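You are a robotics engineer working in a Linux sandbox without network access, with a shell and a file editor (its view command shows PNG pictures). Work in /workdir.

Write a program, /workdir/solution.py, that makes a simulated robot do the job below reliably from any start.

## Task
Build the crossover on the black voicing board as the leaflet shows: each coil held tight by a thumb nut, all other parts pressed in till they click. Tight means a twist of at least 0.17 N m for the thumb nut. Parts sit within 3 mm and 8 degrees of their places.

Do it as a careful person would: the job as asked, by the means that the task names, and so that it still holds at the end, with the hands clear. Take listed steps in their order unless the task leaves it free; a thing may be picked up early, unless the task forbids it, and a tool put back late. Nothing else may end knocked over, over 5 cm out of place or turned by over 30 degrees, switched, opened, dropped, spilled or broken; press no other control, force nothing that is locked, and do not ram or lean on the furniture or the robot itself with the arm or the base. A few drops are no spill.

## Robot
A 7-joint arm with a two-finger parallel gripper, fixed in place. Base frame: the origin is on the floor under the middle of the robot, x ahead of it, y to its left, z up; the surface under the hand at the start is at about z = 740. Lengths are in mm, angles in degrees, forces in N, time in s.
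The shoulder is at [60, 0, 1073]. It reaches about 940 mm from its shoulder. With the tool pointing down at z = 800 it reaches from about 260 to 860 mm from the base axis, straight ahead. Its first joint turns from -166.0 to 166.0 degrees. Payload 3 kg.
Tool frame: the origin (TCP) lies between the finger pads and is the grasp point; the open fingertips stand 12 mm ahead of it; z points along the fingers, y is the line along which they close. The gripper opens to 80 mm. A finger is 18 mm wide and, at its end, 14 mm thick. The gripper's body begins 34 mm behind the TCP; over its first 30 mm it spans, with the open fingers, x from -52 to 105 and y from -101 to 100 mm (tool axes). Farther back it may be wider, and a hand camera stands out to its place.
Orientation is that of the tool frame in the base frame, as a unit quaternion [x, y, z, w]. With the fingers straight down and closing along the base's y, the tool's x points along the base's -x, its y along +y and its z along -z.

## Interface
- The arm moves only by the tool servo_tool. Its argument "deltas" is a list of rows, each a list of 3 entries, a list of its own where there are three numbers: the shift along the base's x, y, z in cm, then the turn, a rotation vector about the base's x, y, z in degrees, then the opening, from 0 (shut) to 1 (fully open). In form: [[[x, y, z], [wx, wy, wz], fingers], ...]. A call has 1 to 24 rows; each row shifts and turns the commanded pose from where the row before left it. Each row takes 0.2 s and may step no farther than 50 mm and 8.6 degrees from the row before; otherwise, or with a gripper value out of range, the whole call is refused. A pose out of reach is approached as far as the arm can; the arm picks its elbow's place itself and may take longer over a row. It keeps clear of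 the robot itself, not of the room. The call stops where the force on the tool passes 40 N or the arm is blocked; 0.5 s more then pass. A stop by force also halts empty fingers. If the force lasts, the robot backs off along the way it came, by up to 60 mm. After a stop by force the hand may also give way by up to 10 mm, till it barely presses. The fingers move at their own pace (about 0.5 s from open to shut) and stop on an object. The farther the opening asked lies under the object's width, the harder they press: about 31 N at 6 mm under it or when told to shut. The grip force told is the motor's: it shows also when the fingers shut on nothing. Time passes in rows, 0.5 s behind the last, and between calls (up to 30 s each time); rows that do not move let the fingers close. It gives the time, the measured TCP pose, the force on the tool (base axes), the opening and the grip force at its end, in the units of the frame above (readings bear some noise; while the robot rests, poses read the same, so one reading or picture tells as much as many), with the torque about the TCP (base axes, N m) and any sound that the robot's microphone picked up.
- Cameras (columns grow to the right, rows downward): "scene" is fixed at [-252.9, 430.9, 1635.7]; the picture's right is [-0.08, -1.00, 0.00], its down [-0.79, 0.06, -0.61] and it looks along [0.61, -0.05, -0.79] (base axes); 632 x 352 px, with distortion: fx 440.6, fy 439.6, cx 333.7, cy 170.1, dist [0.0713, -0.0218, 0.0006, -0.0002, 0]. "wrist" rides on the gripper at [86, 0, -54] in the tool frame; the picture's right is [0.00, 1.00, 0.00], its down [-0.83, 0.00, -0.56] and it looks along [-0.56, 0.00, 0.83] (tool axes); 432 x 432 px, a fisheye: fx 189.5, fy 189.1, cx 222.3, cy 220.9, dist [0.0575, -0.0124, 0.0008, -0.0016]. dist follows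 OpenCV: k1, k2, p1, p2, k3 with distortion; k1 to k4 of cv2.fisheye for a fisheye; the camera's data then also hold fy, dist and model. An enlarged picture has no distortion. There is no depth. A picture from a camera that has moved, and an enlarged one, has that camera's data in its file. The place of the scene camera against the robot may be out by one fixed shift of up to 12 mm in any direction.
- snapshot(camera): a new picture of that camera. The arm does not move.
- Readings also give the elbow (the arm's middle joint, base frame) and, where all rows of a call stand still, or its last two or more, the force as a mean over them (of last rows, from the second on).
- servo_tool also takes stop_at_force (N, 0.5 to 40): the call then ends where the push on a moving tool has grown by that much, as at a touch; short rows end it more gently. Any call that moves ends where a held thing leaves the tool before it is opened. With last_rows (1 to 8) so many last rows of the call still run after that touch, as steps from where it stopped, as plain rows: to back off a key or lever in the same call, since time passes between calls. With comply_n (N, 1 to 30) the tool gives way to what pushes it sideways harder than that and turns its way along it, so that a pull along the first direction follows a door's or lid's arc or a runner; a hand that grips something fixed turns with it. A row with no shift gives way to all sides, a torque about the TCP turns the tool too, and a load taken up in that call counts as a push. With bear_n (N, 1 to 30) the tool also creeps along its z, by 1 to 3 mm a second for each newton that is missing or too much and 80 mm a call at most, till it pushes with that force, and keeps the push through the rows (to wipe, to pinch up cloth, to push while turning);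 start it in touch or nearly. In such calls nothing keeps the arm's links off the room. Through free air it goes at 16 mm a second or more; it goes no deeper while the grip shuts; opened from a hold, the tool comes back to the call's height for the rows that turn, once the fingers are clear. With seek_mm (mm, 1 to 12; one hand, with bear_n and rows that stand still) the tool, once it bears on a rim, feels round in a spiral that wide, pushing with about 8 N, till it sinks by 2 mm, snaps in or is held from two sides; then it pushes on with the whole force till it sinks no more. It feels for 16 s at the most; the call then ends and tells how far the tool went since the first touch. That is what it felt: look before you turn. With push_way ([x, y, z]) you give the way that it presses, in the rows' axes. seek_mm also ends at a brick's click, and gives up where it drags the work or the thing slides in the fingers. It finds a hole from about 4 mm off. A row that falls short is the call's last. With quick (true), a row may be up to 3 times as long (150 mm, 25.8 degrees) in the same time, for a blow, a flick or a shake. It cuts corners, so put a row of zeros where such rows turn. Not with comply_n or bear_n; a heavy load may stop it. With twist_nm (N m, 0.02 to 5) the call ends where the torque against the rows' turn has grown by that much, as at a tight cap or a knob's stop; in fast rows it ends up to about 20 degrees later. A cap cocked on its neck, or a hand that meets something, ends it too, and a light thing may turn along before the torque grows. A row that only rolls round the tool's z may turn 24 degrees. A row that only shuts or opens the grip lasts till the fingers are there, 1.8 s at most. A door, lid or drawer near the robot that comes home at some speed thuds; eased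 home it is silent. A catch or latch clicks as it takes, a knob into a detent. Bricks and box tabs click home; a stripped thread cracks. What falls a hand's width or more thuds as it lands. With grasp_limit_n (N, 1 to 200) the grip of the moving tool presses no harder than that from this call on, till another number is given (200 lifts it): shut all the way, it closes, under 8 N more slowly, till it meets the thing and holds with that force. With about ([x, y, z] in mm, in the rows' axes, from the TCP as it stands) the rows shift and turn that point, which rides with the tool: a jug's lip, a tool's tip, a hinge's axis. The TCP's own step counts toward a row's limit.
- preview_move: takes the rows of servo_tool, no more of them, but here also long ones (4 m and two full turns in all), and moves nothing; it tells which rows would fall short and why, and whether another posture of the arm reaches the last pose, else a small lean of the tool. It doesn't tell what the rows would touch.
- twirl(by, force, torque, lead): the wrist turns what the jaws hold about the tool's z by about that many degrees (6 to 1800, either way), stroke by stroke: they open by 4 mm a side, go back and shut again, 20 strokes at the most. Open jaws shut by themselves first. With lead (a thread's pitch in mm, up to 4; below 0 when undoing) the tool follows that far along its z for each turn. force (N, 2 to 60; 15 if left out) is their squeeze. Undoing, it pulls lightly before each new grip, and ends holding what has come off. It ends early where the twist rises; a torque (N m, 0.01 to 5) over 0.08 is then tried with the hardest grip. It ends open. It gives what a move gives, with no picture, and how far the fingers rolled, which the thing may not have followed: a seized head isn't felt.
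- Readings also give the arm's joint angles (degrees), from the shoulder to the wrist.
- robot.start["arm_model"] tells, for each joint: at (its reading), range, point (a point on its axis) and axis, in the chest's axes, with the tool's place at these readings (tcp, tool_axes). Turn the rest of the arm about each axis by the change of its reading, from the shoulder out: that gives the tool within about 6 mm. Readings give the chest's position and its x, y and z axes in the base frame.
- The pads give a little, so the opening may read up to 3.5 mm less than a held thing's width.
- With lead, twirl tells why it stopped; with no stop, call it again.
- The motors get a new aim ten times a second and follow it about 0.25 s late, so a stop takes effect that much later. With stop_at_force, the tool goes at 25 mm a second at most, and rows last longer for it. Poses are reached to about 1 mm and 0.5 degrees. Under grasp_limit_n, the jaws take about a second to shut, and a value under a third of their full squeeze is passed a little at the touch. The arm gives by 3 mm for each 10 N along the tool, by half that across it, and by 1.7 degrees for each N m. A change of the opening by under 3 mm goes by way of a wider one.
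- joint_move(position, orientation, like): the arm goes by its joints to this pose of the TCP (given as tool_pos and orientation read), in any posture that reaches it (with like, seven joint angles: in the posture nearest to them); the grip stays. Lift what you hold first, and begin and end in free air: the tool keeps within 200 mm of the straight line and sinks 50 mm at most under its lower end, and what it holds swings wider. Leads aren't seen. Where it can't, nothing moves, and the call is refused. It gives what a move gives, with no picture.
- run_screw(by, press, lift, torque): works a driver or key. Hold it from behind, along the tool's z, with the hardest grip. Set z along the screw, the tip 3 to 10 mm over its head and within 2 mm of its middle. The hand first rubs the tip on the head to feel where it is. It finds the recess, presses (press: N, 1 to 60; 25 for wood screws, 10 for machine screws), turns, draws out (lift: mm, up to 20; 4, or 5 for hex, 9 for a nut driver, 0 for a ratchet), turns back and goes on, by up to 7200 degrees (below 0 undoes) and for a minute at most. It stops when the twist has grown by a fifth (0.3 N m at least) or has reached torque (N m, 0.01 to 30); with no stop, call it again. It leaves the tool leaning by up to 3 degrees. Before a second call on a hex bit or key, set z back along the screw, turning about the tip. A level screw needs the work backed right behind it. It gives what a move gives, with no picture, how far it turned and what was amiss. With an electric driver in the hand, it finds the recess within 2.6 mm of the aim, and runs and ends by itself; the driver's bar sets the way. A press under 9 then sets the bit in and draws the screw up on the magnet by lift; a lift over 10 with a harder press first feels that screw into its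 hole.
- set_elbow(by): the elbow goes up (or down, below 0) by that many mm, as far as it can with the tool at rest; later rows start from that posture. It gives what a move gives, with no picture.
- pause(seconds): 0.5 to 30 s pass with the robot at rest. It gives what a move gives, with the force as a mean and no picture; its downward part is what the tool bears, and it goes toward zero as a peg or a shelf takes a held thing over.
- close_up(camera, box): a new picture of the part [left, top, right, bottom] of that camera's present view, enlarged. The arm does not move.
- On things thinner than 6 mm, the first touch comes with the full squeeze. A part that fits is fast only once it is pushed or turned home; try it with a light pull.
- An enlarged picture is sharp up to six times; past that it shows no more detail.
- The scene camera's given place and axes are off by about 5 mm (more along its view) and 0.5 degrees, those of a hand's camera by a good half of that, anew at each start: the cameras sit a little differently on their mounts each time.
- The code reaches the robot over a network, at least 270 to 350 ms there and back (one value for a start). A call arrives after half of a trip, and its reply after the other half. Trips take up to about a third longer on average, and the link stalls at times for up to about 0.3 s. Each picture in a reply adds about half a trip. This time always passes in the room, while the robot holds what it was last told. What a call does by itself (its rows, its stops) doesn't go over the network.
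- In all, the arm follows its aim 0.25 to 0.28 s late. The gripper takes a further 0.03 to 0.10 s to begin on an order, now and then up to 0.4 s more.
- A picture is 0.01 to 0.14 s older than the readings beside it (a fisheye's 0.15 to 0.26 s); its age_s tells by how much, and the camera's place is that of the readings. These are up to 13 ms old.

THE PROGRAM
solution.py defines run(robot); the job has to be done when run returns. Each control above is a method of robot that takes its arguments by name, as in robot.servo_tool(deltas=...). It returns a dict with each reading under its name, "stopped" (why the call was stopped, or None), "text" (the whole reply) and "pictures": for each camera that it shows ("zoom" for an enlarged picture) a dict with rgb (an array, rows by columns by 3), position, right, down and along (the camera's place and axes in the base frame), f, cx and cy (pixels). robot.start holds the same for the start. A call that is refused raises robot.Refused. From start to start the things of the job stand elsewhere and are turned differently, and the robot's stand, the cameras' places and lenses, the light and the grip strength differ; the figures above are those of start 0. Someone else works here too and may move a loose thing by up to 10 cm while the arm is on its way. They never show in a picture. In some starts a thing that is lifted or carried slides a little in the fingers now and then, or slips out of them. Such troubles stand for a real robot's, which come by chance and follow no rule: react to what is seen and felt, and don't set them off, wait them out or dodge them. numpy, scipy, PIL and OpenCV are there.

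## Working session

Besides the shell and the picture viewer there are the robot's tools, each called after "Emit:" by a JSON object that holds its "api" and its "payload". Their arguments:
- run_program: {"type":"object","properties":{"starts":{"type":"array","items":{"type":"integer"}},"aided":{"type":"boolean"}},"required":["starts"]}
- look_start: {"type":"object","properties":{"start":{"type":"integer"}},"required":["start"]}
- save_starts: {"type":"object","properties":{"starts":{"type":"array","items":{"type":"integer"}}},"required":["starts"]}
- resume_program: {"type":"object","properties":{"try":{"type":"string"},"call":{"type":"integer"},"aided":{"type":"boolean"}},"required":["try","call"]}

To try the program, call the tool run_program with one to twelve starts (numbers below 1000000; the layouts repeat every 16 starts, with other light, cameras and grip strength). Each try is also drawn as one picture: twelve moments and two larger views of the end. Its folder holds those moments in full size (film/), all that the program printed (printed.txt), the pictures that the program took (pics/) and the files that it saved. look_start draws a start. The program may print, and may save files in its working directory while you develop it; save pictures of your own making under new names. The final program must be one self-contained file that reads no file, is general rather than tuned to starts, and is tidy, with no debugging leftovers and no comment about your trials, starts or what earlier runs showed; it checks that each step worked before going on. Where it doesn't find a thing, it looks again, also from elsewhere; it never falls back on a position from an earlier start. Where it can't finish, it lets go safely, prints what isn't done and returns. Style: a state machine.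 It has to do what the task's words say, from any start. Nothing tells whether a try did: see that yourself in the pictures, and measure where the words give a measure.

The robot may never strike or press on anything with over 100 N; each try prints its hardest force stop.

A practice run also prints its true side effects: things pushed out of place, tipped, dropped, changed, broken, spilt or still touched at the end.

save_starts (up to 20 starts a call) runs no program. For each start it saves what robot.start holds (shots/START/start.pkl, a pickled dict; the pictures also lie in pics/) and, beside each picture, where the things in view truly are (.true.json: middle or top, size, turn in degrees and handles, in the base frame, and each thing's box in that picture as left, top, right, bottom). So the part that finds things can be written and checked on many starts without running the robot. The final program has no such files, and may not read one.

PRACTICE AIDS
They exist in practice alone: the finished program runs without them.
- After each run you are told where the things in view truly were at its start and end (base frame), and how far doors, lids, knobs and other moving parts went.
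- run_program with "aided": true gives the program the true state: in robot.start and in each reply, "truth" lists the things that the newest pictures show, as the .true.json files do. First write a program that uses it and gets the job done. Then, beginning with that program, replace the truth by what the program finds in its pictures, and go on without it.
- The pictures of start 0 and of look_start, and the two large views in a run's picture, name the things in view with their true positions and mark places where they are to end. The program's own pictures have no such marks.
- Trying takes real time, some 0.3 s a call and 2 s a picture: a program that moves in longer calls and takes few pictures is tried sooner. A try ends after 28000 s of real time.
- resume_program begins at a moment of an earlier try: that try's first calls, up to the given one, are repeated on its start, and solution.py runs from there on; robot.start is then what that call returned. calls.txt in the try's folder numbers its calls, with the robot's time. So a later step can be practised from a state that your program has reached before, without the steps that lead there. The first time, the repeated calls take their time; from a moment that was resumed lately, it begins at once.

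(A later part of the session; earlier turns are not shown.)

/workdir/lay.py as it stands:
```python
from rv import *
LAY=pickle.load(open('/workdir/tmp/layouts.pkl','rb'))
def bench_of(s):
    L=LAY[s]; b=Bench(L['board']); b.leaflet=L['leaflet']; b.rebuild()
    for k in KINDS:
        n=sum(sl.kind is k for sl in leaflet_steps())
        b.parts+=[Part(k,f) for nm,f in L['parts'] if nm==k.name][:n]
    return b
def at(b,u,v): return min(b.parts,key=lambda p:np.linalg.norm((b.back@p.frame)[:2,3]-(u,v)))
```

```bash
cd /workdir && cat src/f_arm.py src/g_plan.py src/h_eyes.py
```

```text
# ---------------------------------------------------------------- the arm

SHOULDER = np.array([60, 0, 1073])
DOWN = turn(Y, 180)
WIDEST = 80
HAND = np.vstack([solid.skin(12) for solid in HAND_BODY] + [CAMERA_BODY, WRIST])


class Setback(Exception):
    """A step did not come out as it should have."""


def fingers(width, play):
    """Points round all that the fingers sweep as they close on a width from so much play on each side."""
    return np.vstack([Solid(2 * s.half + Y * (play - 1), s.centre).skin(4.5) for s in finger_solids(width + play + 1)])


def posture(tool):
    """Tool poses as radius, azimuth and height from the shoulder, then twist and lean against that azimuth."""
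    x, y, z = np.moveaxis(tool[..., :3, 3] - SHOULDER, -1, 0)
    azimuth = np.degrees(np.arctan2(y, x))
    local = (turn(Z, -azimuth) @ tool)[..., :3, :3]
    lean = unit(np.cross(-Z, local[..., 2])) * angle(-Z, local[..., 2])[..., None]
    twist = wrap(heading((rotation(-lean) @ local)[..., 1]) - 90, -135)
    return np.stack([np.hypot(x, y), azimuth, z, twist, lean[..., 0], lean[..., 1]], -1)


def posed(postures):
    local = pose(rotation(postures[:, [4, 5, 5]] * (1, 1, 0)), postures[:, [0, 0, 2]] * (1, 0, 1))
    return shift(*SHOULDER) @ turn(Z, postures[:, 1]) @ local @ turn(Z, postures[:, 3]) @ DOWN


def strain(tool):
    """How near the arm is to a limit at tool poses, with its elbow up: 0 at ease, over 1 out of reach."""
    x, z = tool[..., :3, 0], tool[..., :3, 2]
    flange = tool[..., :3, 3] - 207 * z - SHOULDER
    forearm = out = unit(flange * (1, 1, 0))
    for _ in range(2):
        side = unit(forearm + 0.6 * out - dot(forearm + 0.6 * out, z) * z)
        wrist = flange - 88 * side
        reach = np.linalg.norm(wrist, axis=-1, keepdims=True)
        dip = np.arccos(np.clip((47624 + reach ** 2) / (785.6 * reach), -1, 1)) + 0.21 - np.arcsin(wrist[..., 2:] / reach)
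        forearm = out * np.cos(dip) - Z * np.sin(dip)
    bend = np.degrees(np.arctan2(dot(forearm, side), dot(forearm, z)))
    twist = wrap(np.degrees(np.arctan2(dot(np.cross(x, side), -z), dot(-x, side))), -135)
    limits = ((reach - 648) / 60, (282 - reach) / 60, (4 - bend) / 30, (twist - 150) / 50, (-60 - twist) / 50)
    return reduce(np.maximum, limits, 0)[..., 0]


def route(start, goal, relief, cloud, headroom=16):
    """Poses that lead up from a start, round the robot's base over all that is in the way, and down to a goal."""
    ends, shares, options = posture(np.array([start, goal])), np.linspace(0, 1, 33), []
    for inward in (0, 70, 140, 220, -60):
        path = ends[0] + np.outer(shares, ends[1] - ends[0])
        path[:, 0] -= inward * np.sin(np.pi * shares)
        height = np.max(path[:, 2] + relief.sinking(posed(path), cloud)) + headroom
        path[:, 2] = np.linspace(*np.maximum(ends[:, 2], height), len(path))
        poses = posed(path[::4])
        options.append((path[:, 2].mean() + 0.15 * abs(inward) + 100 * np.maximum(strain(poses) - 0.8, 0).sum(), poses))
    poses = min(options, key=lambda option: option[0])[1]
    return [poses[0], *poses, poses[-1], goal]


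def between(start, goal, step):
    """Evenly spaced poses after a start, up to a goal; a row of the arm each."""
    change = np.r_[goal[:3, 3] - start[:3, 3], rotvec(goal @ inverse(start))]
    count = int(max(apart(start, goal) / step, turned_by(start, goal) / 7.5)) + 1
    return list(nudged(start, np.outer(np.arange(1, count + 1) / count, change)))


class Arm:
    """The robot's controls; every move starts from the measured pose."""

    def __init__(self, robot):
        self.robot, self.reading, self.opening, self.heard = robot, robot.start, WIDEST, ""

    @property
    def pose(self):
        return pose(Rotation.from_quat(self.reading["orientation"]).as_matrix(), self.reading["tool_pos"])

    @property
    def height(self):
        return self.reading["tool_pos"][2]

    @property
    def width(self):
        return self.reading["gripper_width"]

    @property
    def drift(self):
        """How far the upper arm has rolled, as it does bit by bit while the tool is steered."""
        return abs(self.reading["joint angles"][2])

    def call(self, control, **arguments):
        """Returns why the call was stopped, if it was."""
        self.reading = getattr(self.robot, control)(**arguments)
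        self.heard += str(self.reading.get("heard") or "")
        return self.reading["stopped"]

    def rows(self, poses):
        return [[((b[:3, 3] - a[:3, 3]) / 10).tolist(), rotvec(b @ inverse(a)).tolist(), self.opening / WIDEST]
                for a, b in zip([self.pose, *poses], poses)]

    def follow(self, corners, step=36, still=0, **options):
        """Goes straight from corner to corner; returns why it stopped early, if it did."""
        poses = [p for a, b in zip([self.pose, *corners], corners) for p in between(a, b, step)]
        rows = self.rows(poses + poses[-1:] * still)
        for first in range(0, len(rows), 24):
            if self.call("servo_tool", deltas=rows[first:first + 24], **options):
                return self.reading["stopped"]
        return None

    def reaches(self, corners):
        """Whether the arm could pass through these poses."""
        try:
            return "would fall short" not in self.robot.preview_move(deltas=self.rows(corners))
        except self.robot.Refused:
            return False

    def unwind(self):
        """Takes the drift out of the joints, in free air and with the tool pointing down."""
        _, azimuth, _, twist, _, _ = posture(self.pose)
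        _, shoulder, roll, elbow, _, wrist, _ = self.reading["joint angles"]
        like = [azimuth, shoulder * np.cos(np.radians(roll)), 0, elbow, 0, wrist, -twist]
        with suppress(self.robot.Refused):
            self.call("joint_move", position=self.reading["tool_pos"], orientation=self.reading["orientation"],
                      like=np.round(like, 1).tolist())

    def settle(self, goal):
        """Takes up what a move has left to go, as far as the arm's steps of 1 mm and half a degree allow."""
        for _ in range(4):
            error = np.r_[goal[:3, 3] - self.pose[:3, 3], rotvec(goal @ inverse(self.pose))]
            error[abs(error) < 0.6] = 0
            if not error.any():
                return
            if self.follow([nudged(self.pose, error)], step=4, still=1, stop_at_force=8):
                raise Setback("the hand met something")
        if apart(self.pose, goal) > 2.5 or turned_by(self.pose, goal) > 2.5:
            raise Setback("the hand did not get to its place")

    def feel(self, rise, force, step=4):
        """Moves straight up or down until it meets a force; returns whether it did."""
        return bool(self.follow([raised(self.pose, rise)], step, stop_at_force=force))

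    def grip(self, opening):
        self.opening = min(opening, WIDEST)
        self.call("servo_tool", deltas=self.rows([self.pose]))

    def bear(self, force, **options):
        """Presses straight down with a force."""
        return self.call("servo_tool", deltas=self.rows([self.pose] * 8), bear_n=force, push_way=[0, 0, -1], **options)


# ---------------------------------------------------------------- planning a grip

@dataclass
class Way:
    """A way to take a part to a goal: the tool's pose in the part's frame, and the width between the fingers."""
    grip: np.ndarray
    width: float
    goal: np.ndarray


def grips_across(kind, axis):
    """Tool poses that close along an axis of a part, the width there, and how poor a hold each one gives."""
    hold, ahead = kind.hold or kind.body, X if abs(axis[2]) > 0.5 else -Z
    across = pose(np.array([np.cross(axis, ahead), axis, ahead]).T)
    spins, offsets = turn(Y, np.arange(0, 360, 7.5)), grid(span(-12, 12, 4), [0], span(-20, 0, 2))
    local = (spins[:, None] @ pose(position=offsets)).reshape(-1, 4, 4)
    face = spread(1.5, 27, 0, 27)
    near, far = hold.crossing(place(across, face), axis)
    width = np.max(far - near)
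    pad = Solid((2 * PAD[0] - 2, 1, PAD[2] - PAD[1] - 3), Z * (PAD[1] + PAD[2] - 1) / 2)
    touched = face[far - near > width - 0.15]
    contact = np.concatenate([pad.holds(place(inverse(spin), touched) - offsets[:, None]).mean(1) for spin in spins])
    contact /= contact.max()
    faults = 3 * (1 - contact) + 4 * (contact < 0.3) + np.tile(np.sum((offsets / (6, 1, 10)) ** 2, 1), len(spins))
    good = (contact > 0.2) & (place(inverse(across @ local), kind.skin)[..., 2].min(1) > PALM + 4)
    if kind.pitch and abs(axis[2]) > 0.5:
        across, width, faults = shift(z=-LEG / 2) @ across, width + LEG, faults + 8
    return across @ local[good], np.full(good.sum(), round(width, 1)), faults[good]


def grips(kind, up):
    """All grips of a part that lies with a given direction up."""
    if not kind.body.round:
        sets = [grips_across(kind, side * axis) for axis in (X, Y, Z)[:2 if kind.pitch else 3] for side in (1, -1)]
    else:
        tools, widths, faults = grips_across(kind, unit(np.cross(up, Z)) if abs(up[2]) < 0.98 else X)
        sets = [(turn(Z, roll) @ tools, widths, faults) for roll in range(0, 360, 15)]
        sets += [grips_across(kind, Z), grips_across(kind, -Z)]
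    return [np.concatenate(column) for column in zip(*sets)]


def effort(tools):
    """What it costs the arm to be at tool poses and to lift from them; endless where it cannot."""
    lean, slant = angle(tools[..., :3, 2], -Z), abs(tools[..., 2, 1])
    costs, usable = np.full(lean.shape, np.inf), (lean < 68) & (slant < 0.3)
    load = np.maximum(strain(tools[usable]), strain(raised(tools[usable], 70)))
    costs[usable] = np.where(load < 1, 2 * load ** 2, np.inf)
    return costs + (lean / 25) ** 2 + (slant / 0.15) ** 2


class Room:
    """Tells where the hand fits, with some play between the fingers and the part and some margin to the rest."""

    def __init__(self, relief, play, margin):
        self.play, self.margin, self.near, self.far = play, margin, relief.widened(margin), relief.widened(3 * margin + 2)

    def fits(self, tools, widths):
        fit = np.zeros(len(tools), bool)
        for width in np.unique(widths):
            fit[widths == width] = self.near.sinking(tools[widths == width], fingers(width, self.play)) < -1.6
        fit[fit] = self.far.sinking(tools[fit], HAND) < -1.5 - self.margin
        return fit


class Planner:
    """Finds ways to move one part among all the others."""

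    def __init__(self, bench, part):
        self.bench, self.part, self.relief = bench, part, bench.relief(without=part)
        self.roomy, self.tight = Room(self.relief, 5, 3), Room(self.relief, 2.5, 1)
        self.grips, self.widths, self.faults = grips(part.kind, part.frame[2, :3])

    def crowding(self, tools, widths):
        costs = np.where(self.tight.fits(tools, widths), 2.0, np.inf)
        tight = np.flatnonzero(costs == 2)
        costs[tight[self.roomy.fits(tools[tight], widths[tight])]] = 0
        return costs

    def opening(self, tool, width):
        """How far the fingers may open at a pose, or None if they do not fit there."""
        rooms = [room for room in (self.roomy, self.tight) if room.fits(tool[None], np.array([width]))[0]]
        return width + 2 * rooms[0].play if rooms else None

    def ways(self, start, goals, skew=0):
        """Yields ways from a pose to any of some goals, the better ones first, each turned unlike those before.

        With a skew the fingers close that far askew to the part, which will do to get it out of a tight place.
        """
        tools, widths = turn(start[2, :3], skew) @ self.grips, self.widths + 0.4 * abs(skew)
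        picks = self.faults + effort(start @ tools)
        tools, widths, picks = (column[np.isfinite(picks) & (widths < WIDEST - 10)] for column in (tools, widths, picks))
        totals, crowded, given = np.array([picks + effort(goal @ tools) for goal in goals]), np.full(len(tools), np.nan), []
        order = np.argsort(totals, None)[:np.isfinite(totals).sum()]
        for batch in np.split(order, range(2000, len(order), 2000)):
            goal, grip = np.unravel_index(batch, totals.shape)
            fresh = np.unique(grip[np.isnan(crowded[grip])])
            crowded[fresh] = self.crowding(start @ tools[fresh], widths[fresh])
            goal, grip = goal[np.isfinite(crowded[grip])], grip[np.isfinite(crowded[grip])]
            ends = goals[goal] @ tools[grip]
            costs = totals[goal, grip] + crowded[grip] + self.crowding(ends, widths[grip])
            for i in np.argsort(costs)[:np.isfinite(costs).sum()]:
                if all(turned_by(tools[grip[i]], a) + turned_by(ends[i], b) > 25 for a, b in given):
                    given.append((tools[grip[i]], ends[i]))
                    yield Way(tools[grip[i]], widths[grip[i]], goals[goal[i]])

    def free_spots(self):
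        """A few places on the table or the tray with nothing near them, handy for the arm and near the part."""
        points = self.bench.ground(place(self.bench.board, grid(*(span(low + 60, high - 60, 10) for low, high in zip(*TABLE)), [0])))
        local = place(self.bench.back, points)
        rim = (local[:, None] + circle(12) * 40).reshape(-1, 3)
        level = (abs(self.relief.depth(rim)) < 1).reshape(len(local), -1).all(1) & (local[:, 2] < -1)
        costs = sum(self.relief.widened(margin).depth(local).clip(0, 20) * weight for margin, weight in ((48, 100), (70, 4)))
        costs = costs + abs(np.linalg.norm(points[:, :2] - SHOULDER[:2], axis=1) - 500) + 2000 * ~level
        costs = costs + 0.4 * np.linalg.norm(points - self.part.frame[:3, 3], axis=1)
        for _ in range(3):
            best = points[costs.argmin()]
            if costs.min() < 1000:
                yield best
            costs[np.linalg.norm(points - best, axis=1) < 90] = np.inf

    def ways_aside(self, seats):
        """Yields ways to put the part down elsewhere; first those that leave it ready to go to a seat."""
        kind, now = self.part.kind, self.part.frame
        ups = [up for up in kind.rests if up[2] > -0.5 and not (kind.pitch and up[2] > 0.5)]
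        if kind.body.round and abs(now[2, 2]) < 0.98:
            rolls = sorted(range(-90, 90, 15), key=abs)
            ups = [up for up in ups if up[2]] + [rotation(Z * roll) @ unit(now[2, :3] * (1, 1, 0)) for roll in rolls]
        elif not kind.body.round:
            ups += [-up for up in ups if not up[2]]
        spots, yaws, fallback = list(self.free_spots()), turn(Z, np.arange(0, 360, 30)), []
        for up, point in product(ups, spots):
            goals = resting(kind, yaws @ upended(up), point)
            ways = list(islice(self.ways(now, goals), 2))
            fallback += ways
            if ways:
                ready = [goal for goal in goals if any(self.ways(goal, seats))]
                yield from islice(self.ways(now, np.reshape(ready, (-1, 4, 4))), 3)
        yield from fallback[:4]
        for skew, point in product((20, -20, 40, -40), spots[:1]):
            yield from islice(self.ways(now, resting(kind, yaws @ now, point), skew), 2)


# ---------------------------------------------------------------- looking

GAZE = rotation(Y * -24) @ Z        # the tool's direction in which the hand camera sees past the fingers


class Eyes:
    """The hand camera: where to take it for a view, and its pictures with its errors taken out."""

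    def __init__(self, robot, arm):
        self.robot, self.arm = robot, arm
        self.mount, self.cast, self.lens = np.eye(4), np.zeros(3), Lens(robot.start["pictures"]["wrist"])

    def viewpoints(self, bench, target, distance, yaw, pitch=-6, roll=0):
        """Tool poses that view a point, those nearest to the one asked for first."""
        changes = grid(range(-180, 180, 15), range(-30, 21, 10), (0, 40, 100, 200))
        turns = (turn(Z, yaw + changes[:, 0]) @ DOWN @ turn(Y, pitch + changes[:, 1]) @ turn(X, roll))[:, :3, :3]
        eyes = target - (distance + changes[:, 2:]) * (turns @ GAZE)
        tools = pose(turns, eyes - turns @ CAMERA[:3, 3])
        load = strain(tools)
        costs = abs(changes) @ (1 / 40, 1 / 15, 1 / 50) + load ** 2 + 20 * bench.hides(target + 0 * eyes, eyes)
        clear = bench.relief().widened(20).sinking(tools, np.vstack([HAND, fingers(1, 39)[::3]])) < -25
        return [tools[i] for i in np.argsort(costs) if clear[i] and load[i] < 0.9]

    def zoom(self, target, radius):
        """An enlarged view of all within a radius of a point."""
        self.lens.pose = self.arm.pose @ CAMERA @ self.mount
        half = np.clip(np.arctan(radius / np.linalg.norm(target - self.lens.pose[:3, 3])) * self.lens.focal[0], 36, 130)
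        centre = np.clip(self.lens.project(target), half + 1, 431 - half)
        reply = self.robot.close_up(camera="wrist", box=np.r_[centre - half, centre + half].tolist())
        return View(reply["pictures"]["zoom"], self.mount, self.cast, self.arm.pose, self.arm.width)

    def balance(self, views, bench):
        """Takes the colour cast out of these views and all later ones, by the grey of the table."""
        points = bench.tiles()
        points = points[points[:, 2] < bench.table[2, 3] + 1]
        cast = np.median(np.vstack([sample(view.image, view.project(points[view.shows(points)])) for view in views]), 0) * (0, 1, 1)
        self.cast += cast
        for view in views:
            view.image -= cast


def open_tiles(bench, view, tiles):
    """Those tiles that a view shows, clear of the fingers and not wholly hidden."""
    corners, eye = tiles[:, None] + spread(20, 20, 20, 0), view.pose[:3, 3]
    return tiles[view.shows(tiles, 8) & ~bench.hides(corners + 12 * Z, eye).all(1) & ~view.behind_fingers(corners).any(1)]


def scan(bench, views, tiles, kinds, astray=None):
    """The loose parts that some views show on some tiles; one kind may lie any way up, and on the board too."""
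    found = []
    for view in views:
        shown = open_tiles(bench, view, tiles)
        if len(shown):
            sight, beside = Sight(view, shown.mean(0)), shown[shown[:, 2] < bench.board[2, 3] - 1]
            for kind in kinds:
                turns = rest_turns(kind, kind.rests if kind in (astray, ROUND_CAPACITOR) else [Z])
                found += [Part(kind, frame, score)
                          for score, frame in spot(sight, kind, turns, shown if kind is astray else beside, FAINT)
                          if not bench.hides(frame[None, :3, 3], view.pose[:3, 3])[0]]
    parts = []
    for part in sorted(found, key=lambda part: -part.score):
        if bench.allows(part.kind, part.frame) and not any(part.overlaps(other) for other in parts):
            parts.append(part)
    return parts


def in_hand(view, kind, frame):
    """The rating and the pose of a held part that should be at a pose but may have slid between the pads."""
    sight, across = Sight(view, frame[:3, 3], 0.5, held=True), view.tool[:3, 1]
    along = unit(np.cross(across, np.cross(frame[:3, 3] - view.pose[:3, 3], across)))
    offsets = spread(0.5, 14, 0.5) @ np.array([np.cross(across, along), across])

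    def best(start, turns, depths):
        steps = grid(turns, depths)
        frames = nudged(start, np.c_[steps[:, 1:] * along, steps[:, :1] * across])
        moved = np.linalg.norm((frames[:, None, :3, 3] + offsets - frame[:3, 3]) / (20, 20, 100), axis=-1)
        scores = sight.scores(kind, frames, offsets) / (1 + moved + turned_by(frames, frame)[:, None] / 200)
        index, offset = np.unravel_index(scores.argmax(), scores.shape)
        return scores.max(), pose(position=offsets[offset]) @ frames[index]

    kept = sight.scores(kind, frame[None], offsets[np.linalg.norm(offsets, axis=1) < 0.8]).max()
    score, slid = best(best(frame, span(-40, 40, 4), span(-12, 12, 2))[1], span(-3, 3, 1), span(-2, 2, 0.5))
    return (score, slid) if score > 1.1 * kept + 0.02 else (kept, frame)


def height_over(views, kind, seat):
    """The rating of a part that stands on or over a seat, and how far above the seat it is."""
    heights = span(-2, 16, 0.5)
    frames, offsets = pose(position=np.outer(heights, Z)) @ seat, spread(0.5, 1, 1, 0)
    scores = np.mean([Sight(view, seat[:3, 3], 0.5, held=True).scores(kind, frames, offsets, legs=False)
                      for view in views], 0).max(1)
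    return scores.max(), heights[scores.argmax()]
```

```bash
cd /workdir && cat src/i_job.py shim.py build.py
```

```text
# ---------------------------------------------------------------- the job

TABLE_HEIGHT = 740
CALIBRATION = ((-80, 0, 10, 0), (80, 0, 10, 0), (0, -80, 15, 0), (80, -80, -10, 20),    # u, yaw, pitch, roll
               (-80, 0, -15, -20), (0, 85, 20, 0), (-80, 85, -5, 20), (80, 150, 0, -15))
SURVEY = ((-350, -95), (-350, 120), (-120, 120), (-120, -95), (120, -95), (120, 120), (340, 120), (340, -95))
SETBACKS = 16           # for one place, before the job is given up
UNSEEN = 22             # how far over the board's face a part that was not noticed may reach
TIGHT = 0.26            # N m
THREAD, THREAD_PITCH = 6, 1.0
SNUG = 2.5              # the widest gap that may seem to be under a tight thumb nut


def outward(point):
    return heading(point - SHOULDER)


def upright(point, yaw):
    return pose(position=point) @ turn(Z, yaw) @ DOWN


class Job:
    """A state machine: each state is a method that does one step and returns the next state."""

    def __init__(self, robot):
        self.robot, self.arm = robot, Arm(robot)
        self.eyes, self.todo, self.bench = Eyes(robot, self.arm), leaflet_steps(), None
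        self.part = self.planner = self.way = None      # the part being dealt with, and how
        self.grip = None                                # the tool's pose in the frame of the part that it holds
        self.astray = None                              # the kind of part that may have tumbled anywhere
        self.dismissed = []                             # matches that turned out to be no parts
        self.surveyed = self.clearing = self.fitting = self.tight = False
        self.setbacks = self.pushes = self.gap = 0

    def run(self):
        state = self.locate_board
        while state:
            try:
                state = state()
            except (Setback, self.robot.Refused, ValueError) as trouble:
                print(f"{state.__name__}: {trouble}")
                self.setbacks += 1
                state = self.recover if self.setbacks <= SETBACKS else self.finish

    @property
    def slot(self):
        return self.todo[0]

    @property
    def wanted(self):
        return [kind for kind in KINDS if any(slot.kind is kind for slot in self.todo)]

    @property
    def holding(self):
        return self.grip is not None and self.arm.width > 4

    # ---- moving and looking

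    def cloud(self):
        """Points round the hand and what it holds, in the tool's frame."""
        held = [] if self.grip is None else [place(inverse(self.grip), self.part.kind.skin)]
        return np.vstack([HAND, fingers(1, max(self.arm.opening, self.arm.width) / 2)[::2], *held])

    def path(self, start, goal):
        return route(start, goal, self.bench.relief().widened(12).flooded(UNSEEN), self.cloud())

    def above(self, tool, clearance):
        """The pose over a tool pose at which the hand is clear of everything."""
        return raised(tool, max(self.bench.relief().widened(6).sinking(tool, self.cloud()), 0) + clearance)

    def travel(self, goal):
        stopped = self.arm.follow(self.path(self.arm.pose, goal), still=2)
        if stopped:
            raise Setback(stopped)

    def withdraw(self):
        """Takes the hand up and back into free air."""
        _, azimuth, _, twist, _, _ = posture(self.arm.pose)
        self.travel(posed(np.array([[430, azimuth, -70, np.clip(twist, -45, 135), 0, 0]]))[0])

    def limber_up(self):
        """Sees to it that the joints have room to all sides."""
        if self.arm.drift > (15 if self.setbacks else 35):
            self.withdraw()
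            self.arm.unwind()

    def look(self, *asked):
        """Views of points; each is asked for as point, radius, distance, yaw and perhaps the hand's lean."""
        views = []
        for target, radius, *viewpoint in asked:
            self.limber_up()
            for tool in self.eyes.viewpoints(self.bench, target, *viewpoint)[:30:3]:
                if self.arm.reaches(self.path(self.arm.pose, tool)):
                    self.travel(tool)
                    views.append(self.eyes.zoom(target, radius))
                    break
        if not views:
            raise Setback("there is no way to look there")
        return views

    def note(self, views, centre, radius):
        """Puts what some views show near a point in the place of what was known there."""
        def near(points, slack=0):
            return np.linalg.norm(points[..., :2] - centre[:2], axis=-1) < radius + slack

        def credible(part):
            doubted = any(part.overlaps(other) and part.score < other.score + 0.12 for other in self.dismissed)
            return part.score > (FAINT if part.kind is self.astray else LIKELY) and not doubted

        def gone(part):
            foot = self.bench.ground(part.frame[None, :3, 3])
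            plain = near(foot[0]) and any(len(open_tiles(self.bench, view, foot)) for view in views)
            return any(map(part.overlaps, seen)) or (plain and not any(map(part.overlaps, glimpsed)))

        tiles = self.bench.tiles()
        glimpsed = scan(self.bench, views, tiles[near(tiles, 35)], self.wanted, self.astray)
        seen = [part for part in glimpsed if near(part.frame[:3, 3], 15) and credible(part)]
        self.bench.parts = seen + [part for part in self.bench.parts if part.slot or not gone(part)]

    def dismiss(self):
        """Forgets the part in question, and distrusts what looks like it there if it was only poorly seen."""
        self.bench.parts = [part for part in self.bench.parts if part is not self.part]
        if self.part.score < 0.3:
            self.dismissed.append(self.part)

    def release(self, opening):
        self.arm.grip(opening)
        self.grip = None
        self.arm.follow([raised(self.arm.pose, 35)], step=9, still=1)

    # ---- states: getting to know the bench

    def locate_board(self):
        cameras = ["scene"]
        if self.setbacks:
            self.arm.follow([raised(self.arm.pose, 1120 - self.arm.height)])
            lookout = np.array([380, (-50, 50, 0)[self.setbacks % 3], 1120 - SHOULDER[2], 0, 0, 0])
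            self.arm.follow(list(posed(np.linspace(posture(self.arm.pose), lookout, 8))), still=2)
            cameras.append("wrist")
        views = [View(self.robot.snapshot(camera=camera)["pictures"][camera]) for camera in cameras]
        board, _ = max((find_board(view, (350, 0, TABLE_HEIGHT + BOARD[2]), (500, 800), range(0, 360, 3), 4) for view in views),
                       key=lambda found: found[1])
        self.bench = Bench(board)
        view, = self.look((board[:3, 3], 260, 420, heading(board[:3, 1]) + 80, 5))
        board, score = find_board(view, board[:3, 3], (70, 70), heading(board[:3, 0]) + span(-6, 6, 1), 2)
        if score < 0.3:
            raise Setback("the board is not where it seemed to be")
        self.bench = Bench(board)
        return self.calibrate

    def calibrate(self):
        board = self.bench.board
        views = self.look(*((place(board, (u, 25, 0)), 125, 240, heading(board[:3, 1]) + yaw, *lean) for u, yaw, *lean in CALIBRATION))
        board, mount, misfit = calibrate(views, board)
        if misfit > 0.4:
            raise Setback("the board's marks do not fit")
        self.bench, self.eyes.mount = Bench(board), mount
        return self.survey

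    def survey(self):
        bench, yaw = self.bench, 50 * (self.setbacks % 3)
        views = self.look(*((point, 170, 380, outward(point) + yaw, 4) for point in place(bench.table, np.c_[SURVEY, [0] * 8])))
        if not self.surveyed:
            self.eyes.balance(views, bench)
        if bench.leaflet is None:
            foot = place(bench.table, spread(60, 180, 0, 0) + 190 * Y)
            leaflet, score = find_leaflet([view for view in views if view.shows(foot).any()] or views, bench.table)
            bench.leaflet = leaflet if score > 0.4 else None
            bench.rebuild()
        self.note(views, bench.board[:3, 3], 1000)
        self.surveyed = True
        return self.choose

    def look_around(self):
        centre = self.bench.ground(self.part.frame[:3, 3])
        self.note(self.look(*((centre, 150, 320, outward(centre) + yaw) for yaw in (-40, 40))), centre, 125)
        return self.choose

    # ---- states: taking a part

    def choose(self):
        if not self.todo:
            return self.finish
        bench, kind = self.bench, self.slot.kind
        strays = [part for part in bench.loose() if bench.on_board(part) and part.score > LIKELY]
        self.part = max(strays or bench.loose(kind), key=lambda part: part.score, default=None)
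        if self.part is None:
            raise Setback(f"no {kind.name} is in sight")
        self.clearing = self.part.kind is not kind
        return self.inspect

    def inspect(self):
        bench, kind, centre = self.bench, self.part.kind, self.part.frame[:3, 3]
        views = self.look(*((centre, 80, 190, outward(centre) + yaw + 25 * (self.setbacks % 3)) for yaw in (-45, 45)))
        self.note(views, centre, 55)
        parts = [part for part in bench.loose(kind) if apart(part.frame, self.part.frame) < 30]
        self.part = max(parts, key=lambda part: part.score, default=self.part)
        for part in [self.part] + [other for other in bench.loose() if other is not self.part and other.gap(self.part) < 25]:
            if part is self.part or all(view.shows(part.frame[:3, 3], 30) for view in views):
                tumbled = part.kind in (self.astray, ROUND_CAPACITOR) or part.frame[2, 2] < 0.99
                part.score, part.frame = locate(views, part.kind, part.frame, bench.ground(part.frame[:3, 3]), tumbled)
        if self.part.score < 0.2 or not bench.allows(kind, self.part.frame):
            self.dismiss()
            raise Setback(f"the {kind.name} is not where it seemed to be")
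        bench.parts = [self.part] + [part for part in bench.parts if part.slot or not part.overlaps(self.part)]
        return self.find_legs if kind.pitch else self.plan

    def find_legs(self):
        part = self.part
        if part.frame[2, 2] > 0.95:
            if part.kind.body.round:
                part.frame = pose(self.bench.board[:3, :3], part.frame[:3, 3])
            return self.plan
        for _ in range(3):
            before, centre = part.frame, part.frame[:3, 3]
            views = self.look(*((centre, 40, 170, heading(before[:3, 2]) + yaw, -10) for yaw in (-50, 50)))
            frame = refine([Sight(view, centre, res=0.5) for view in views], part.kind, before, (2, 2, 2, 5, 5, 5), legs=False)
            score, part.frame = find_legs(views, part.kind, frame)
            if score < 0.2:
                part.frame = frame @ turn(X, 180)
            elif before[:3, 2] @ part.frame[:3, 2] > 0:
                return self.plan
        raise Setback(f"the legs of the {part.kind.name} are not to be seen")

    def plan(self):
        part = self.part
        seats = next(slot for slot in self.todo if slot.kind is part.kind).seats(self.bench.board)
        self.planner = Planner(self.bench, part)
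        self.limber_up()
        direct = () if self.clearing else self.planner.ways(part.frame, seats)
        for self.fitting, ways in ((True, direct), (False, self.planner.ways_aside(seats))):
            for self.way in islice(ways, 14):
                start, goal = part.frame @ self.way.grip, self.way.goal @ self.way.grip
                there, onward = self.path(self.arm.pose, start), self.path(raised(start, 40), raised(goal, 40))
                if self.arm.reaches([*there[1::2], *onward[1::2], goal]):
                    return self.pick
        return self.make_room

    def make_room(self):
        others = [other for other in self.bench.loose() if other is not self.part and other.gap(self.part) < 60]
        self.setbacks += 1
        if not others or self.setbacks > SETBACKS:
            raise Setback(f"there is no way to take the {self.part.kind.name}")
        others.sort(key=self.part.gap)
        self.part, self.clearing = others[self.setbacks // 4 % len(others)], True
        return self.inspect

    def pick(self):
        arm, part, way = self.arm, self.part, self.way
        tool = part.frame @ way.grip
        arm.opening = opening = min(self.planner.opening(tool, way.width), WIDEST)
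        over = self.above(tool, 10)
        self.travel(over)
        arm.settle(over)
        if arm.feel(tool[2, 3] - arm.height, 6):
            raise Setback("the fingers met something")
        arm.settle(tool)
        off = inverse(arm.pose) @ tool
        arm.grip(0)
        if not (way.width if self.fitting else 2 * part.kind.body.half.min()) - 3.5 < arm.width < way.width + 2:
            self.dismiss()
            raise Setback(f"the fingers closed to {arm.width} mm on the {part.kind.name}")
        if arm.feel(12, 15):
            arm.grip(opening)
            self.dismiss()
            raise Setback(f"the {part.kind.name} does not come up freely")
        self.grip = way.grip @ inverse(nudged(np.eye(4), np.r_[off[:3, 3] * (1, 0, 1), rotvec(off) * Y]))
        self.bench.parts.remove(part)
        self.pushes = 0
        return self.carry if self.fitting else self.set_down

    # ---- states: fitting it

    def carry(self):
        arm, kind = self.arm, self.part.kind
        self.travel(self.above(self.way.goal @ self.grip, 16))
        if not self.holding:
            raise Setback(f"the {kind.name} has slipped out")
        expected = arm.pose @ inverse(self.grip)
        score, frame = in_hand(self.eyes.zoom(expected[:3, 3], 42), kind, expected)
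        grip = inverse(frame) @ arm.pose if score > 0.2 else self.grip
        tool, kept = self.way.goal @ grip, apart(grip, self.grip) < 2 and turned_by(grip, self.grip) < 3
        fits = kept or (np.isfinite(effort(tool[None])[0]) and self.planner.opening(raised(tool, 2), self.way.width))
        if abs(arm.width - self.way.width) > 4 or not fits:
            raise Setback(f"the {kind.name} has slid in the fingers and needs a new grip")
        self.grip = grip
        return self.insert

    def insert(self):
        arm, slot = self.arm, self.slot
        tool, clicks = self.way.goal @ self.grip, slot.kind is not NUT and slot.kind not in COILS

        def height():
            return arm.height - tool[2, 3]

        def home():
            return "snap" in arm.heard if clicks else height() < 3 + THREAD * (slot.kind is NUT)

        arm.heard = ""
        arm.settle(raised(tool, height()))
        if not arm.feel(slot.entry + 4 - height(), 4):
            arm.settle(raised(tool, height()))
            arm.feel(-height() - 1, 4, step=2)
        for force, seek in ((8, 4), (8, 4), (15, 0)):
            if self.holding and not home():
                arm.bear(force, **({"seek_mm": seek + 2 * self.pushes} if seek else {}))
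        if not self.holding:
            raise Setback(f"the {slot.kind.name} has slipped out")
        if not home() and not (arm.feel(slot.entry + 8 - height(), 9) and height() < 3):
            self.pushes += 1
            if self.pushes > 2:
                raise Setback(f"the {slot.kind.name} does not go in")
            return self.carry
        self.part.frame, self.part.slot, self.tight = self.way.goal, slot, False
        self.bench.parts.append(self.part)
        self.release(self.planner.opening(self.way.goal @ self.way.grip, self.way.width))
        return self.check

    def check(self):
        """Looks whether the part sits on its seat; for one that has clicked, only whether it is still there."""
        kind, seat = self.part.kind, self.part.frame
        highest = 3.5 if kind in COILS else THREAD + 3 if kind is NUT else np.inf
        score, self.gap = height_over([self.eyes.zoom(seat[:3, 3], 42)], kind, seat)
        if score < LIKELY or self.gap > (SNUG if self.tight else highest):
            over = seat[:3, 3] + Z * (kind.body.half[2] + 4)
            views = self.look(*((over, 50, 190, outward(over) + yaw) for yaw in (-45, 45)))
            score, self.gap = height_over(views, kind, seat)
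        if score < LIKELY - 0.05 or self.gap > highest:
            self.bench.parts.remove(self.part)
            self.part.slot, self.astray = None, kind
            raise Setback(f"the {kind.name} is not on its seat")
        return self.tighten if kind is NUT and (self.gap > SNUG or not self.tight) else self.advance

    def tighten(self):
        arm, stud = self.arm, self.slot.seat(self.bench.board)[:3, 3] + 8 * Z
        arm.opening, height, stopped = 36, np.clip(self.gap - 1, 1, THREAD), None
        over = upright(stud + 26 * Z, outward(stud) + 45)
        self.limber_up()
        self.travel(over)
        arm.settle(over)
        if arm.feel(stud[2] + height - arm.height, 6):
            raise Setback("the fingers met something")
        if self.tight:
            self.tight = False
            arm.call("twirl", by=-240, force=30, lead=-THREAD_PITCH)
            raise Setback("the thumb nut bound before it met the coil")
        for _ in range(5):
            arm.settle(upright(stud + height * Z, heading(arm.pose[:3, 1]) - 90))
            stopped = arm.call("twirl", by=720, force=15, torque=TIGHT, lead=THREAD_PITCH)
            arm.opening, height = arm.width, max(height - 2 * THREAD_PITCH, 1)
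            if stopped:
                break
        self.tight = "torque asked for" in (stopped or "")
        if not self.tight:
            raise Setback("the thumb nut is not tight yet")
        self.release(36)
        return self.check

    def advance(self):
        print(f"{self.slot.name}: the {self.slot.kind.name} is in place")
        self.todo.pop(0)
        self.bench.parts = [part for part in self.bench.parts if part.slot or (part.kind in self.wanted and part.score > 0.2)]
        self.astray, self.dismissed, self.setbacks = None, [], 0
        return self.choose

    def set_down(self):
        arm, part, tool = self.arm, self.part, self.way.goal @ self.way.grip
        over = self.above(tool, 16)
        self.travel(over)
        if not self.holding:
            raise Setback(f"the {part.kind.name} has slipped out")
        arm.settle(over)
        if not arm.feel(tool[2, 3] - arm.height + 5, 3):
            arm.feel(tool[2, 3] - arm.height - 6, 3, step=1.5)
        if part.kind.pitch and self.way.goal[2, 2] > 0.95 and arm.height > tool[2, 3] + 3:
            arm.bear(6, seek_mm=4)
        part.frame = self.way.goal
        self.bench.parts.append(part)
        self.release(self.planner.opening(tool, self.way.width))
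        self.setbacks += 1
        if self.setbacks > SETBACKS:
            raise Setback(f"the {part.kind.name} will not lie so that it can be fitted")
        return self.choose

    # ---- states: trouble, and the end

    def recover(self):
        """Frees the hand, then goes to see what the trouble has left."""
        arm, part, lost = self.arm, self.part, self.grip is not None
        if not self.surveyed:
            return self.locate_board
        if lost or self.setbacks > 2:
            self.astray = (part or self.slot).kind
        if self.holding:
            arm.feel(15, 15)
            self.way.goal = part.frame
            return self.set_down
        self.release(36 if part and part.kind is NUT and part.slot else arm.width + 6 * (arm.opening == 0))
        if part and part.slot:
            return self.check
        return self.survey if lost or not part else self.look_around

    def finish(self):
        arm = self.arm
        with suppress(Setback, self.robot.Refused):
            if self.holding:
                arm.feel(TABLE_HEIGHT - arm.height, 3)
                self.release(arm.width + 10)
            if self.surveyed:
                self.withdraw()
        for slot in self.todo:
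            print(f"not done: the {slot.kind.name} at {slot.name}")


def run(robot):
    Job(robot).run()


# ======================= dev shim
import sys, time, pickle, traceback, resource
np.set_printoptions(precision=2, suppress=True, linewidth=200)
LOG = dict(views=[], events=[]); TRUTH = [[]]; T0 = time.time()
WALL, ROBOT_S = 110 * 60, 5200
class Abort(BaseException): pass
def _say(*a): print('   ', *a)
def _wrap(owner, name, after):
    f = getattr(owner, name) if not isinstance(owner, dict) else owner[name]
    def g(*a, **k):
        t = time.process_time(); r = f(*a, **k); after(r, time.process_time() - t, *a, **k); return r
    g.__name__ = name
    if isinstance(owner, dict): owner[name] = g
    else: setattr(owner, name, g)
class Proxy:
    def __init__(s, r): s.r, s.start, s.Refused, s.text = r, r.start, r.Refused, ''
    def __getattr__(s, n):
        f = getattr(s.r, n)
        def g(**k):
            if time.time() - T0 > WALL or JOB.arm.reading.get('time_s', 0) > ROBOT_S: raise Abort()
            try: d = f(**k)
            except s.r.Refused as e: _say('refused', n, str(e)[:200]); raise
            if d.get('truth'): TRUTH[0] = d['truth']
            s.text = d.get('text', ''); return d
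        return g
def _true(kind, F):
    ts = [t for t in TRUTH[0] if t['name'] == kind.name]
    if not ts: return ''
    c = place(F, [0, 0, -3.5 * bool(kind.pitch)]); t = min(ts, key=lambda t: np.linalg.norm(t['centre'] - c))
    return f"TRUE {(inverse(JOB.bench.board)[:3,:3] @ (t['centre'] - c)).round(1)} yaw {wrap(t['yaw'] - heading(F[:3,0])):.0f} tilt {t['tilt']}"
_V0 = View.__init__
def _v(self, picture, *a, **k):
    _V0(self, picture, *a, **k); self.n = len(LOG['views']); LOG['views'].append(dict(pic=picture, tool=self.tool, opening=self.opening))
View.__init__ = _v
def _b(F):
    B = inverse(JOB.bench.board) @ F
    return f'{B[:3,3].round(1)} yaw {heading(B[:3,0]):.0f} tilt {angle(B[:3,2],Z):.0f}'
def _ev(tag, views, **k): LOG['events'].append(dict(tag=tag, views=[v.n for v in views], truth=TRUTH[0], **k))
_wrap(globals(), 'calibrate', lambda r, t, views, b: (_say('cal', r[0][:3,3], heading(r[0][:3,0]).round(2), r[1][:3,3], rotvec(r[1]), round(r[2],3), f'{t:.0f}s'), _ev('cal', views, board=b)))
_wrap(globals(), 'find_board', lambda r, t, *a: _say('board', r[0][:3,3], heading(r[0][:3,0]).round(1), round(r[1],2)))
_wrap(globals(), 'find_leaflet', lambda r, t, *a: _say('leaflet', _b(r[0]), round(r[1],2), f'{t:.0f}s'))
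_wrap(globals(), 'scan', lambda r, t, b, views, tiles, kinds, astray=None: (_say('scan', [v.n for v in views], ', '.join(f'{p.kind.name[:7]} {p.score:.2f}' for p in r), f'{t:.0f}s'), _ev('scan', views, parts=[(p.kind.name, p.frame, p.score) for p in r], astray=astray and astray.name)))
_wrap(globals(), 'locate', lambda r, t, views, kind, frame, floor, tumbled: (_say('locate', kind.name, f'{r[0]:.2f}', _b(r[1]), _true(kind, r[1]), f'{t:.0f}s'), _ev('locate', views, kind=kind.name, start=frame, floor=floor, tumbled=tumbled, frame=r[1], score=r[0])))
_wrap(globals(), 'find_legs', lambda r, t, views, kind, frame: (_say('legs', f'{r[0]:.2f}', _b(r[1]), 'x', r[1][:3,0], _true(kind, r[1])), _ev('legs', views, kind=kind.name, start=frame, frame=r[1], score=r[0])))
def _ih(r, t, view, kind, frame):
    T = inverse(view.tool); _say('hand', view.n, f'{r[0]:.2f}', (T @ r[1])[:3,3] - (T @ frame)[:3,3], rotvec(T @ r[1] @ inverse(T @ frame)), _true(kind, r[1]), '| expected', _true(kind, frame) if r[1] is not frame else '')
    _ev('hand', [view], kind=kind.name, start=frame, frame=r[1], score=r[0])
_wrap(globals(), 'in_hand', _ih)
_wrap(globals(), 'height_over', lambda r, t, views, kind, seat: (_say('check', views[0].n, f'{r[0]:.2f}', r[1], _true(kind, seat)), _ev('check', views, kind=kind.name, start=seat, frame=raised(seat, r[1]), score=r[0])))
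def _re(r, t, arm, corners):
    if not r: _say('unreachable', posture(corners[-1]).round(), strain(np.array(corners)).max().round(2), np.round(arm.reading['joint angles']), arm.robot.text[18:130])
_wrap(Arm, 'reaches', _re)
STATE = ['']; LOW = [9999, 0]
def _call(r, t, arm, control, **k):
    d = arm.reading; j = JOB; LOW[0] = min(LOW[0], d['elbow'][2]); LOW[1] = max(LOW[1], arm.drift)
    if control == 'joint_move': _say('unwound', np.round(d['joint angles']), r or '')
    elif control == 'twirl': _say('  twirl', k['by'], d.get('fingers rolled'), arm.pose[:3,3] - j.slot.seat(j.bench.board)[:3,3], d.get('heard') or '', _true(NUT, j.slot.seat(j.bench.board)), (r or '')[:70])
    elif 'bear_n' in k or r or d.get('heard') or VERBOSE or 'out of reach' in d['text']:
        ref = j.way.goal @ j.grip if j.grip is not None else None
        e = (inverse(j.bench.board)[:3,:3] @ (arm.pose[:3,3] - ref[:3,3]), rotvec(arm.pose @ inverse(ref)).round(1)) if ref is not None else (arm.pose[:3,3],)
        _say(' ', control[:5], len(k.get('deltas', [])), *[f'{x}={k[x]}' for x in ('bear_n','seek_mm') if x in k], *e, 'F', d.get('mean force', d['contact_force']), 'w', d['gripper_width'], d.get('heard') or '',
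             'SHORT' * ('out of reach' in d['text']), (r or '').replace('the force on the tool changed by as much as was asked','FORCE').replace('stopped in ','').split(';')[0][:90])
_wrap(Arm, 'call', _call)
VERBOSE = False
def _state(name):
    f = getattr(Job, name)
    def g(self):
        STATE[0] = name; t = time.process_time()
        if name not in ('choose', 'check', 'plan', 'carry', 'advance'): print(f'> {name} t={self.arm.reading["time_s"]:.0f} j3={self.arm.reading["joint angles"][2]:.0f}')
        try: r = f(self)
        except ValueError: traceback.print_exc(file=sys.stdout); raise
        if name == 'plan' and r.__name__ == 'pick':
            w = self.way; _say('way', 'fit' if self.fitting else 'aside ' + _b(w.goal), w.width, inverse(w.grip)[:3,3], posture(self.part.frame @ w.grip).round(), posture(w.goal @ w.grip).round(), f'{time.process_time()-t:.0f}s')
        if name == 'pick': _say('w', self.arm.width, 'grip', inverse(self.grip)[:3,3])
        return r
    g.__name__ = name; setattr(Job, name, g)
for _n in 'locate_board calibrate survey choose inspect find_legs plan pick carry insert set_down tighten advance recover finish check look_around make_room'.split(): _state(_n)
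def run(robot):
    global JOB
    out = sys.stdout; sys.stdout = open('log.txt', 'w', buffering=1)
    if 'BEFORE' in globals(): BEFORE(robot)
    JOB = Job(Proxy(robot))
    try:
        if 'PRE' in globals(): PRE(JOB)
        JOB.run()
    except (Exception, Abort): traceback.print_exc(file=sys.stdout); print('CRASH', file=out)
    b = JOB.bench
    pickle.dump(dict(events=LOG['events'], board=b and b.board, leaflet=b and b.leaflet, mount=JOB.eyes.mount, cast=JOB.eyes.cast,
        parts=b and [(p.kind.name, p.frame, p.score, p.slot and p.slot.name) for p in b.parts], views=LOG['views']), open('data.pkl', 'wb'))
    print('left', len(JOB.todo), 'cpu', round(time.process_time()), 'min', round((time.time() - T0) / 60), 'MB', resource.getrusage(0).ru_maxrss // 1024, 'elbow,j3', LOW, file=out)
import glob,sys
s=''.join(open(f).read() for f in sorted(glob.glob('/workdir/src/[a-y]_*.py')))
open('/workdir/sol.py','w').write(s)
if len(sys.argv)>1:
    open('/workdir/solution.py','w').write(s+''.join(open('/workdir/'+f).read() for f in sys.argv[1:] if f!='final'))
```

```bash
cd /workdir && cat t5.py t_survey.py rv.py dv.py; cat t_job.py
```

```text
from rv import *
import json
ims=[]
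r=Run('022_start1'); nuts=[place(inverse(r.B),t['centre'])[:2] for t in json.load(open('shots/1/pics/000_scene.true.json'))['things'] if 'nut' in t['name']]
for s,k,uv in [(11,COILS[2],(-347,-164)),(0,NUT,(-159.5,-185.4)),(2,WHITE_RESISTOR,(-113,-176))]+[(1,NUT,n) for n in nuts]:
    r=Run(f'022_start{s}'); e=r.ev('scan')[0]; b=r.bench()
    c=place(b.table,[*uv,k.body.half[2]]); print(s,k.name,np.round(uv),[(n,round(sc,2),(f[:3,3]-c).round()) for n,f,sc in e['parts'] if np.linalg.norm(f[:3,3]-c)<40])
    for n in e['views']:
        v=r.view(n)
        if v.shows(c):
            S=Sight(v,c); sc,F=match([S],k,resting(k,rest_turns(k,[Z]),b.ground(c),legs=False),spread(1,12,12,0),legs=False)
            print('   view',n,round(sc,2),v.project(c).round(),len(open_tiles(b,v,b.ground(c[None])))); ims.append(draw(S,k,F,half=70,size=250,text=f'{s} {n} {sc:.2f}'))
r=Run('022_start0'); ims+=[cv2.resize(r.view(n).rgb[:,:,::-1],(250,250)) for n in r.ev('scan')[0]['views']]
mont(ims,6,'tmp/a.png')
from dv import *
import os
ims=[]; TP={}; FP={}
for s in map(int,sys.argv[1:]):
    d,B=load(s); xs=[x for x in d['data'] if x['tag'] in('survey','tray')]; views=[x['view'] for x in xs]
    t0=time.time(); L,r=pickle.load(open(f'tmp/leaf{s}.pkl','rb')) if os.path.exists(f'tmp/leaf{s}.pkl') else find_leaflet(views[1:6:2],B@shift(z=-18)); pickle.dump((L,r),open(f'tmp/leaf{s}.pkl','wb')); t1=time.time()
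    Lb=inverse(B)@L; bench=Bench(B); bench.leaflet=L; bench.rebuild(); tiles=bench.tiles()
    u=place(bench.back,tiles); tiles=tiles[u[:,2]<-1]
    found=[]
    for x in xs:
        v=x['view']; ok=v.shows(tiles)&~blocker(bench,x['r'])(tiles[:,None]+spread(20,20,20,0),v.pose[:3,3]).any(1); tl=tiles[ok]; si=Sight(v,tl.mean(0))
        for k in KINDS:
            found+=[(sc,k,F,si) for sc,F in spot(si,k,rest_turns(k,[Z,Y] if k is ROUND_CAPACITOR else [Z]),tl,0.15) if bench.allows(k,F)]
    keep=[]
    for sc,k,F,si in sorted(found,key=lambda f:-f[0]):
        if not any(Part(k,F).overlaps(Part(kk,G)) for _,kk,G,_ in keep): keep.append((sc,k,F,si))
    things=[t for t in d['things'] if 'round' not in t['name']]+list(d['rounds'].values()); hit=set(); fp=[]
    for sc,k,F,si in keep:
        j=[i for i,t in enumerate(things) if t['name']==k.name and np.linalg.norm(F[:2,3]-t['centre'][:2])<12]
        if j and j[0] not in hit: hit.add(j[0]); TP.setdefault(k.name,[]).append(sc)
        else: FP.setdefault(k.name,[]).append(sc); fp.append(k); ims.append((sc,draw(si,k,F,size=190,legs=False,text=f'{s} {k.name[:9]} {sc:.2f}')))
    print(s,round(r,2),Lb[:2,3],heading(Lb[:3,0]).round(1),round(t1-t0,1),round(time.time()-t1,1),'miss',[t['name'] for i,t in enumerate(things) if i not in hit],'fp',len(fp))
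for n in TP: print(f'{n:18}',np.sort(TP[n])[:4],np.median(TP[n]).round(2),np.sort(FP.get(n,[]))[::-1][:4])
mont([i for _,i in sorted(ims,key=lambda a:-a[0])[:50]],10,'tmp/a.png')
from dv import *
import glob
class Run:
    def __init__(s,name):
        s.dir=glob.glob(f'/workdir/runs/{name}')[0]; s.d=d=pickle.load(open(s.dir+'/data.pkl','rb')); s.B=d['board']; s.events=d['events']; s.c={}
    def view(s,n):
        if n not in s.c:
            x=s.d['views'][n]; v=View(x['pic'],s.d['mount'],s.d['cast']); v.tool=x['tool']; v.opening=x['opening']; v.rgb=x['pic']['rgb']; s.c[n]=v
        return s.c[n]
    def ev(s,tag): return [e for e in s.events if e['tag']==tag]
    def bench(s):
        b=Bench(s.B); b.leaflet=s.d['leaflet']; b.rebuild(); return b
def flat(v,F,hu,hv,res):
    P=place(F,grid(np.arange(hv,-hv-res/2,-res),np.arange(-hu,hu+res/2,res),[0])[:,[1,0,2]]); n=len(np.arange(-hu,hu+res/2,res))
    return cv2.remap(v.rgb[:,:,::-1],v.project(P).reshape(-1,n,2).astype(np.float32),None,cv2.INTER_CUBIC)
import os; os.environ['OPENBLAS_NUM_THREADS']='1'
import sol,pickle,numpy as np,cv2,time,sys
from sol import *
from mont import mont
np.set_printoptions(precision=2,suppress=True,linewidth=170)
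cal=pickle.load(open('/workdir/tmp/cal.pkl','rb'))
KN={k.name:k for k in KINDS}
def load(s):
    d=pickle.load(open(f'/workdir/runs/012_start{s}/data.pkl','rb')); B,M=cal[s]; allp=[]
    for x in d['data']:
        v=x['view']=View(x['pic']); v.pose=v.given@M; v.rgb=x['pic']['rgb']
        if x['tag']=='survey':
            P=place(B,grid(span(-450,-180,5),span(-220,130,5),[-18])); allp.append(sample(v.image,v.project(P[v.shows(P)])))
    T=np.concatenate(allp); cast=np.median(T,0)
    for x in d['data']:
        x['view'].image-=cast*(0,1,1)
    return d,B
def tframe(t):
    k=KN[t['name']]; return pose(position=np.array(t['centre'])+(0,0,3.5 if k.pitch and not t['tilt'] else 0))@turn(Z,t['yaw'])
def draw(sight,kind,F,half=None,size=300,legs=True,text='',im=None):
    v=sight.view; c=v.project(F[:3,3]); half=(half or np.linalg.norm(kind.body.half)+8)/v.grain(F[:3,3]); k=size/2/half
    A=np.array([[k,0,size/2-k*c[0]],[0,k,size/2-k*c[1]]]); im=cv2.warpAffine(v.rgb[:,:,::-1],A,(size,size),flags=cv2.INTER_CUBIC)
    _,px,n,w=sight.outline(kind,F[None],legs)
    for p in px[0][w[0]>0]: cv2.circle(im,tuple(np.rint((p*k+A[:,2])*16).astype(int).tolist()),14,(255,0,255),-1,cv2.LINE_AA,4)
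    cv2.putText(im,text,(3,14),0,.45,(0,0,255),1); return im
def blocker(bench,r):
    back=inverse(pose(Rotation.from_quat(r['orientation']).as_matrix(),r['tool_pos'])); sol_=finger_solids(r['gripper_width'])+list(HAND_BODY[:1])
    return lambda p,e: bench.hides(p,e)|np.any([s.hides(place(back,p),place(back,e),0.5) for s in sol_],0)
from lay import *
import resource
def sim(b,verbose=False):
    out=[]; todo=leaflet_steps()
    for slot in todo:
        if not b.loose(slot.kind): out.append(slot.name+':none'); continue
        n=0; part=None; tag=''
        while n<10:
            clearing=part is not None; part=part or b.loose(slot.kind)[0]
            seats=next(s for s in todo[todo.index(slot):] if s.kind is part.kind).seats(b.board)
            P=Planner(b,part); w=None if clearing else next(P.ways(part.frame,seats),None)
            if w: part.frame,part.slot=w.goal,slot; g=inverse(w.grip)[:3,3]; tag+='!'*int(np.linalg.norm(g)>16.5); break
            w=next(P.ways_aside(seats),None); n+=1
            if w: tag+='a' if w.width in P.widths else 's'; part.frame=w.goal; part=None; continue
            o=sorted([x for x in b.loose() if x is not part and x.gap(part)<60],key=part.gap); tag+='r'
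            if not o: n=99; break
            part=o[n//4%len(o)]
        if n>=10: tag+=f' FAIL {(b.back@part.frame)[:3,3].round() if part else ""} r={posture(part.frame)[0] if part else 0:.0f}'; b.parts.remove(part or b.loose(slot.kind)[0])
        if tag: out.append(slot.name+':'+tag)
    return out
if __name__=='__main__':
    for a in sys.argv[1:]:
        t=time.process_time(); ids=list(map(int,a.split(','))); b=bench_of(ids[0])
        if len(ids)>1:
            B=LAY[ids[1]]['board']; M=B@b.back; L=B@inverse(LAY[ids[2]]['board'])@LAY[ids[2]]['leaflet']; ps=b.parts
            b=Bench(B); b.leaflet=L; b.rebuild()
            b.parts=[Part(p.kind,M@p.frame) for p in ps]; b.parts=[p for p in b.parts if 235<posture(p.frame)[0]<860 and b.fixed.widened(4).depth(place(b.back@p.frame,p.kind.hull)).max()<(5 if p.kind.pitch else 1)+99*(abs((b.back@p.frame)[1,3])<110)]
        print(a,' '.join(sim(b)),f'{time.process_time()-t:.0f}s',resource.getrusage(0).ru_maxrss//1024,flush=True)
```

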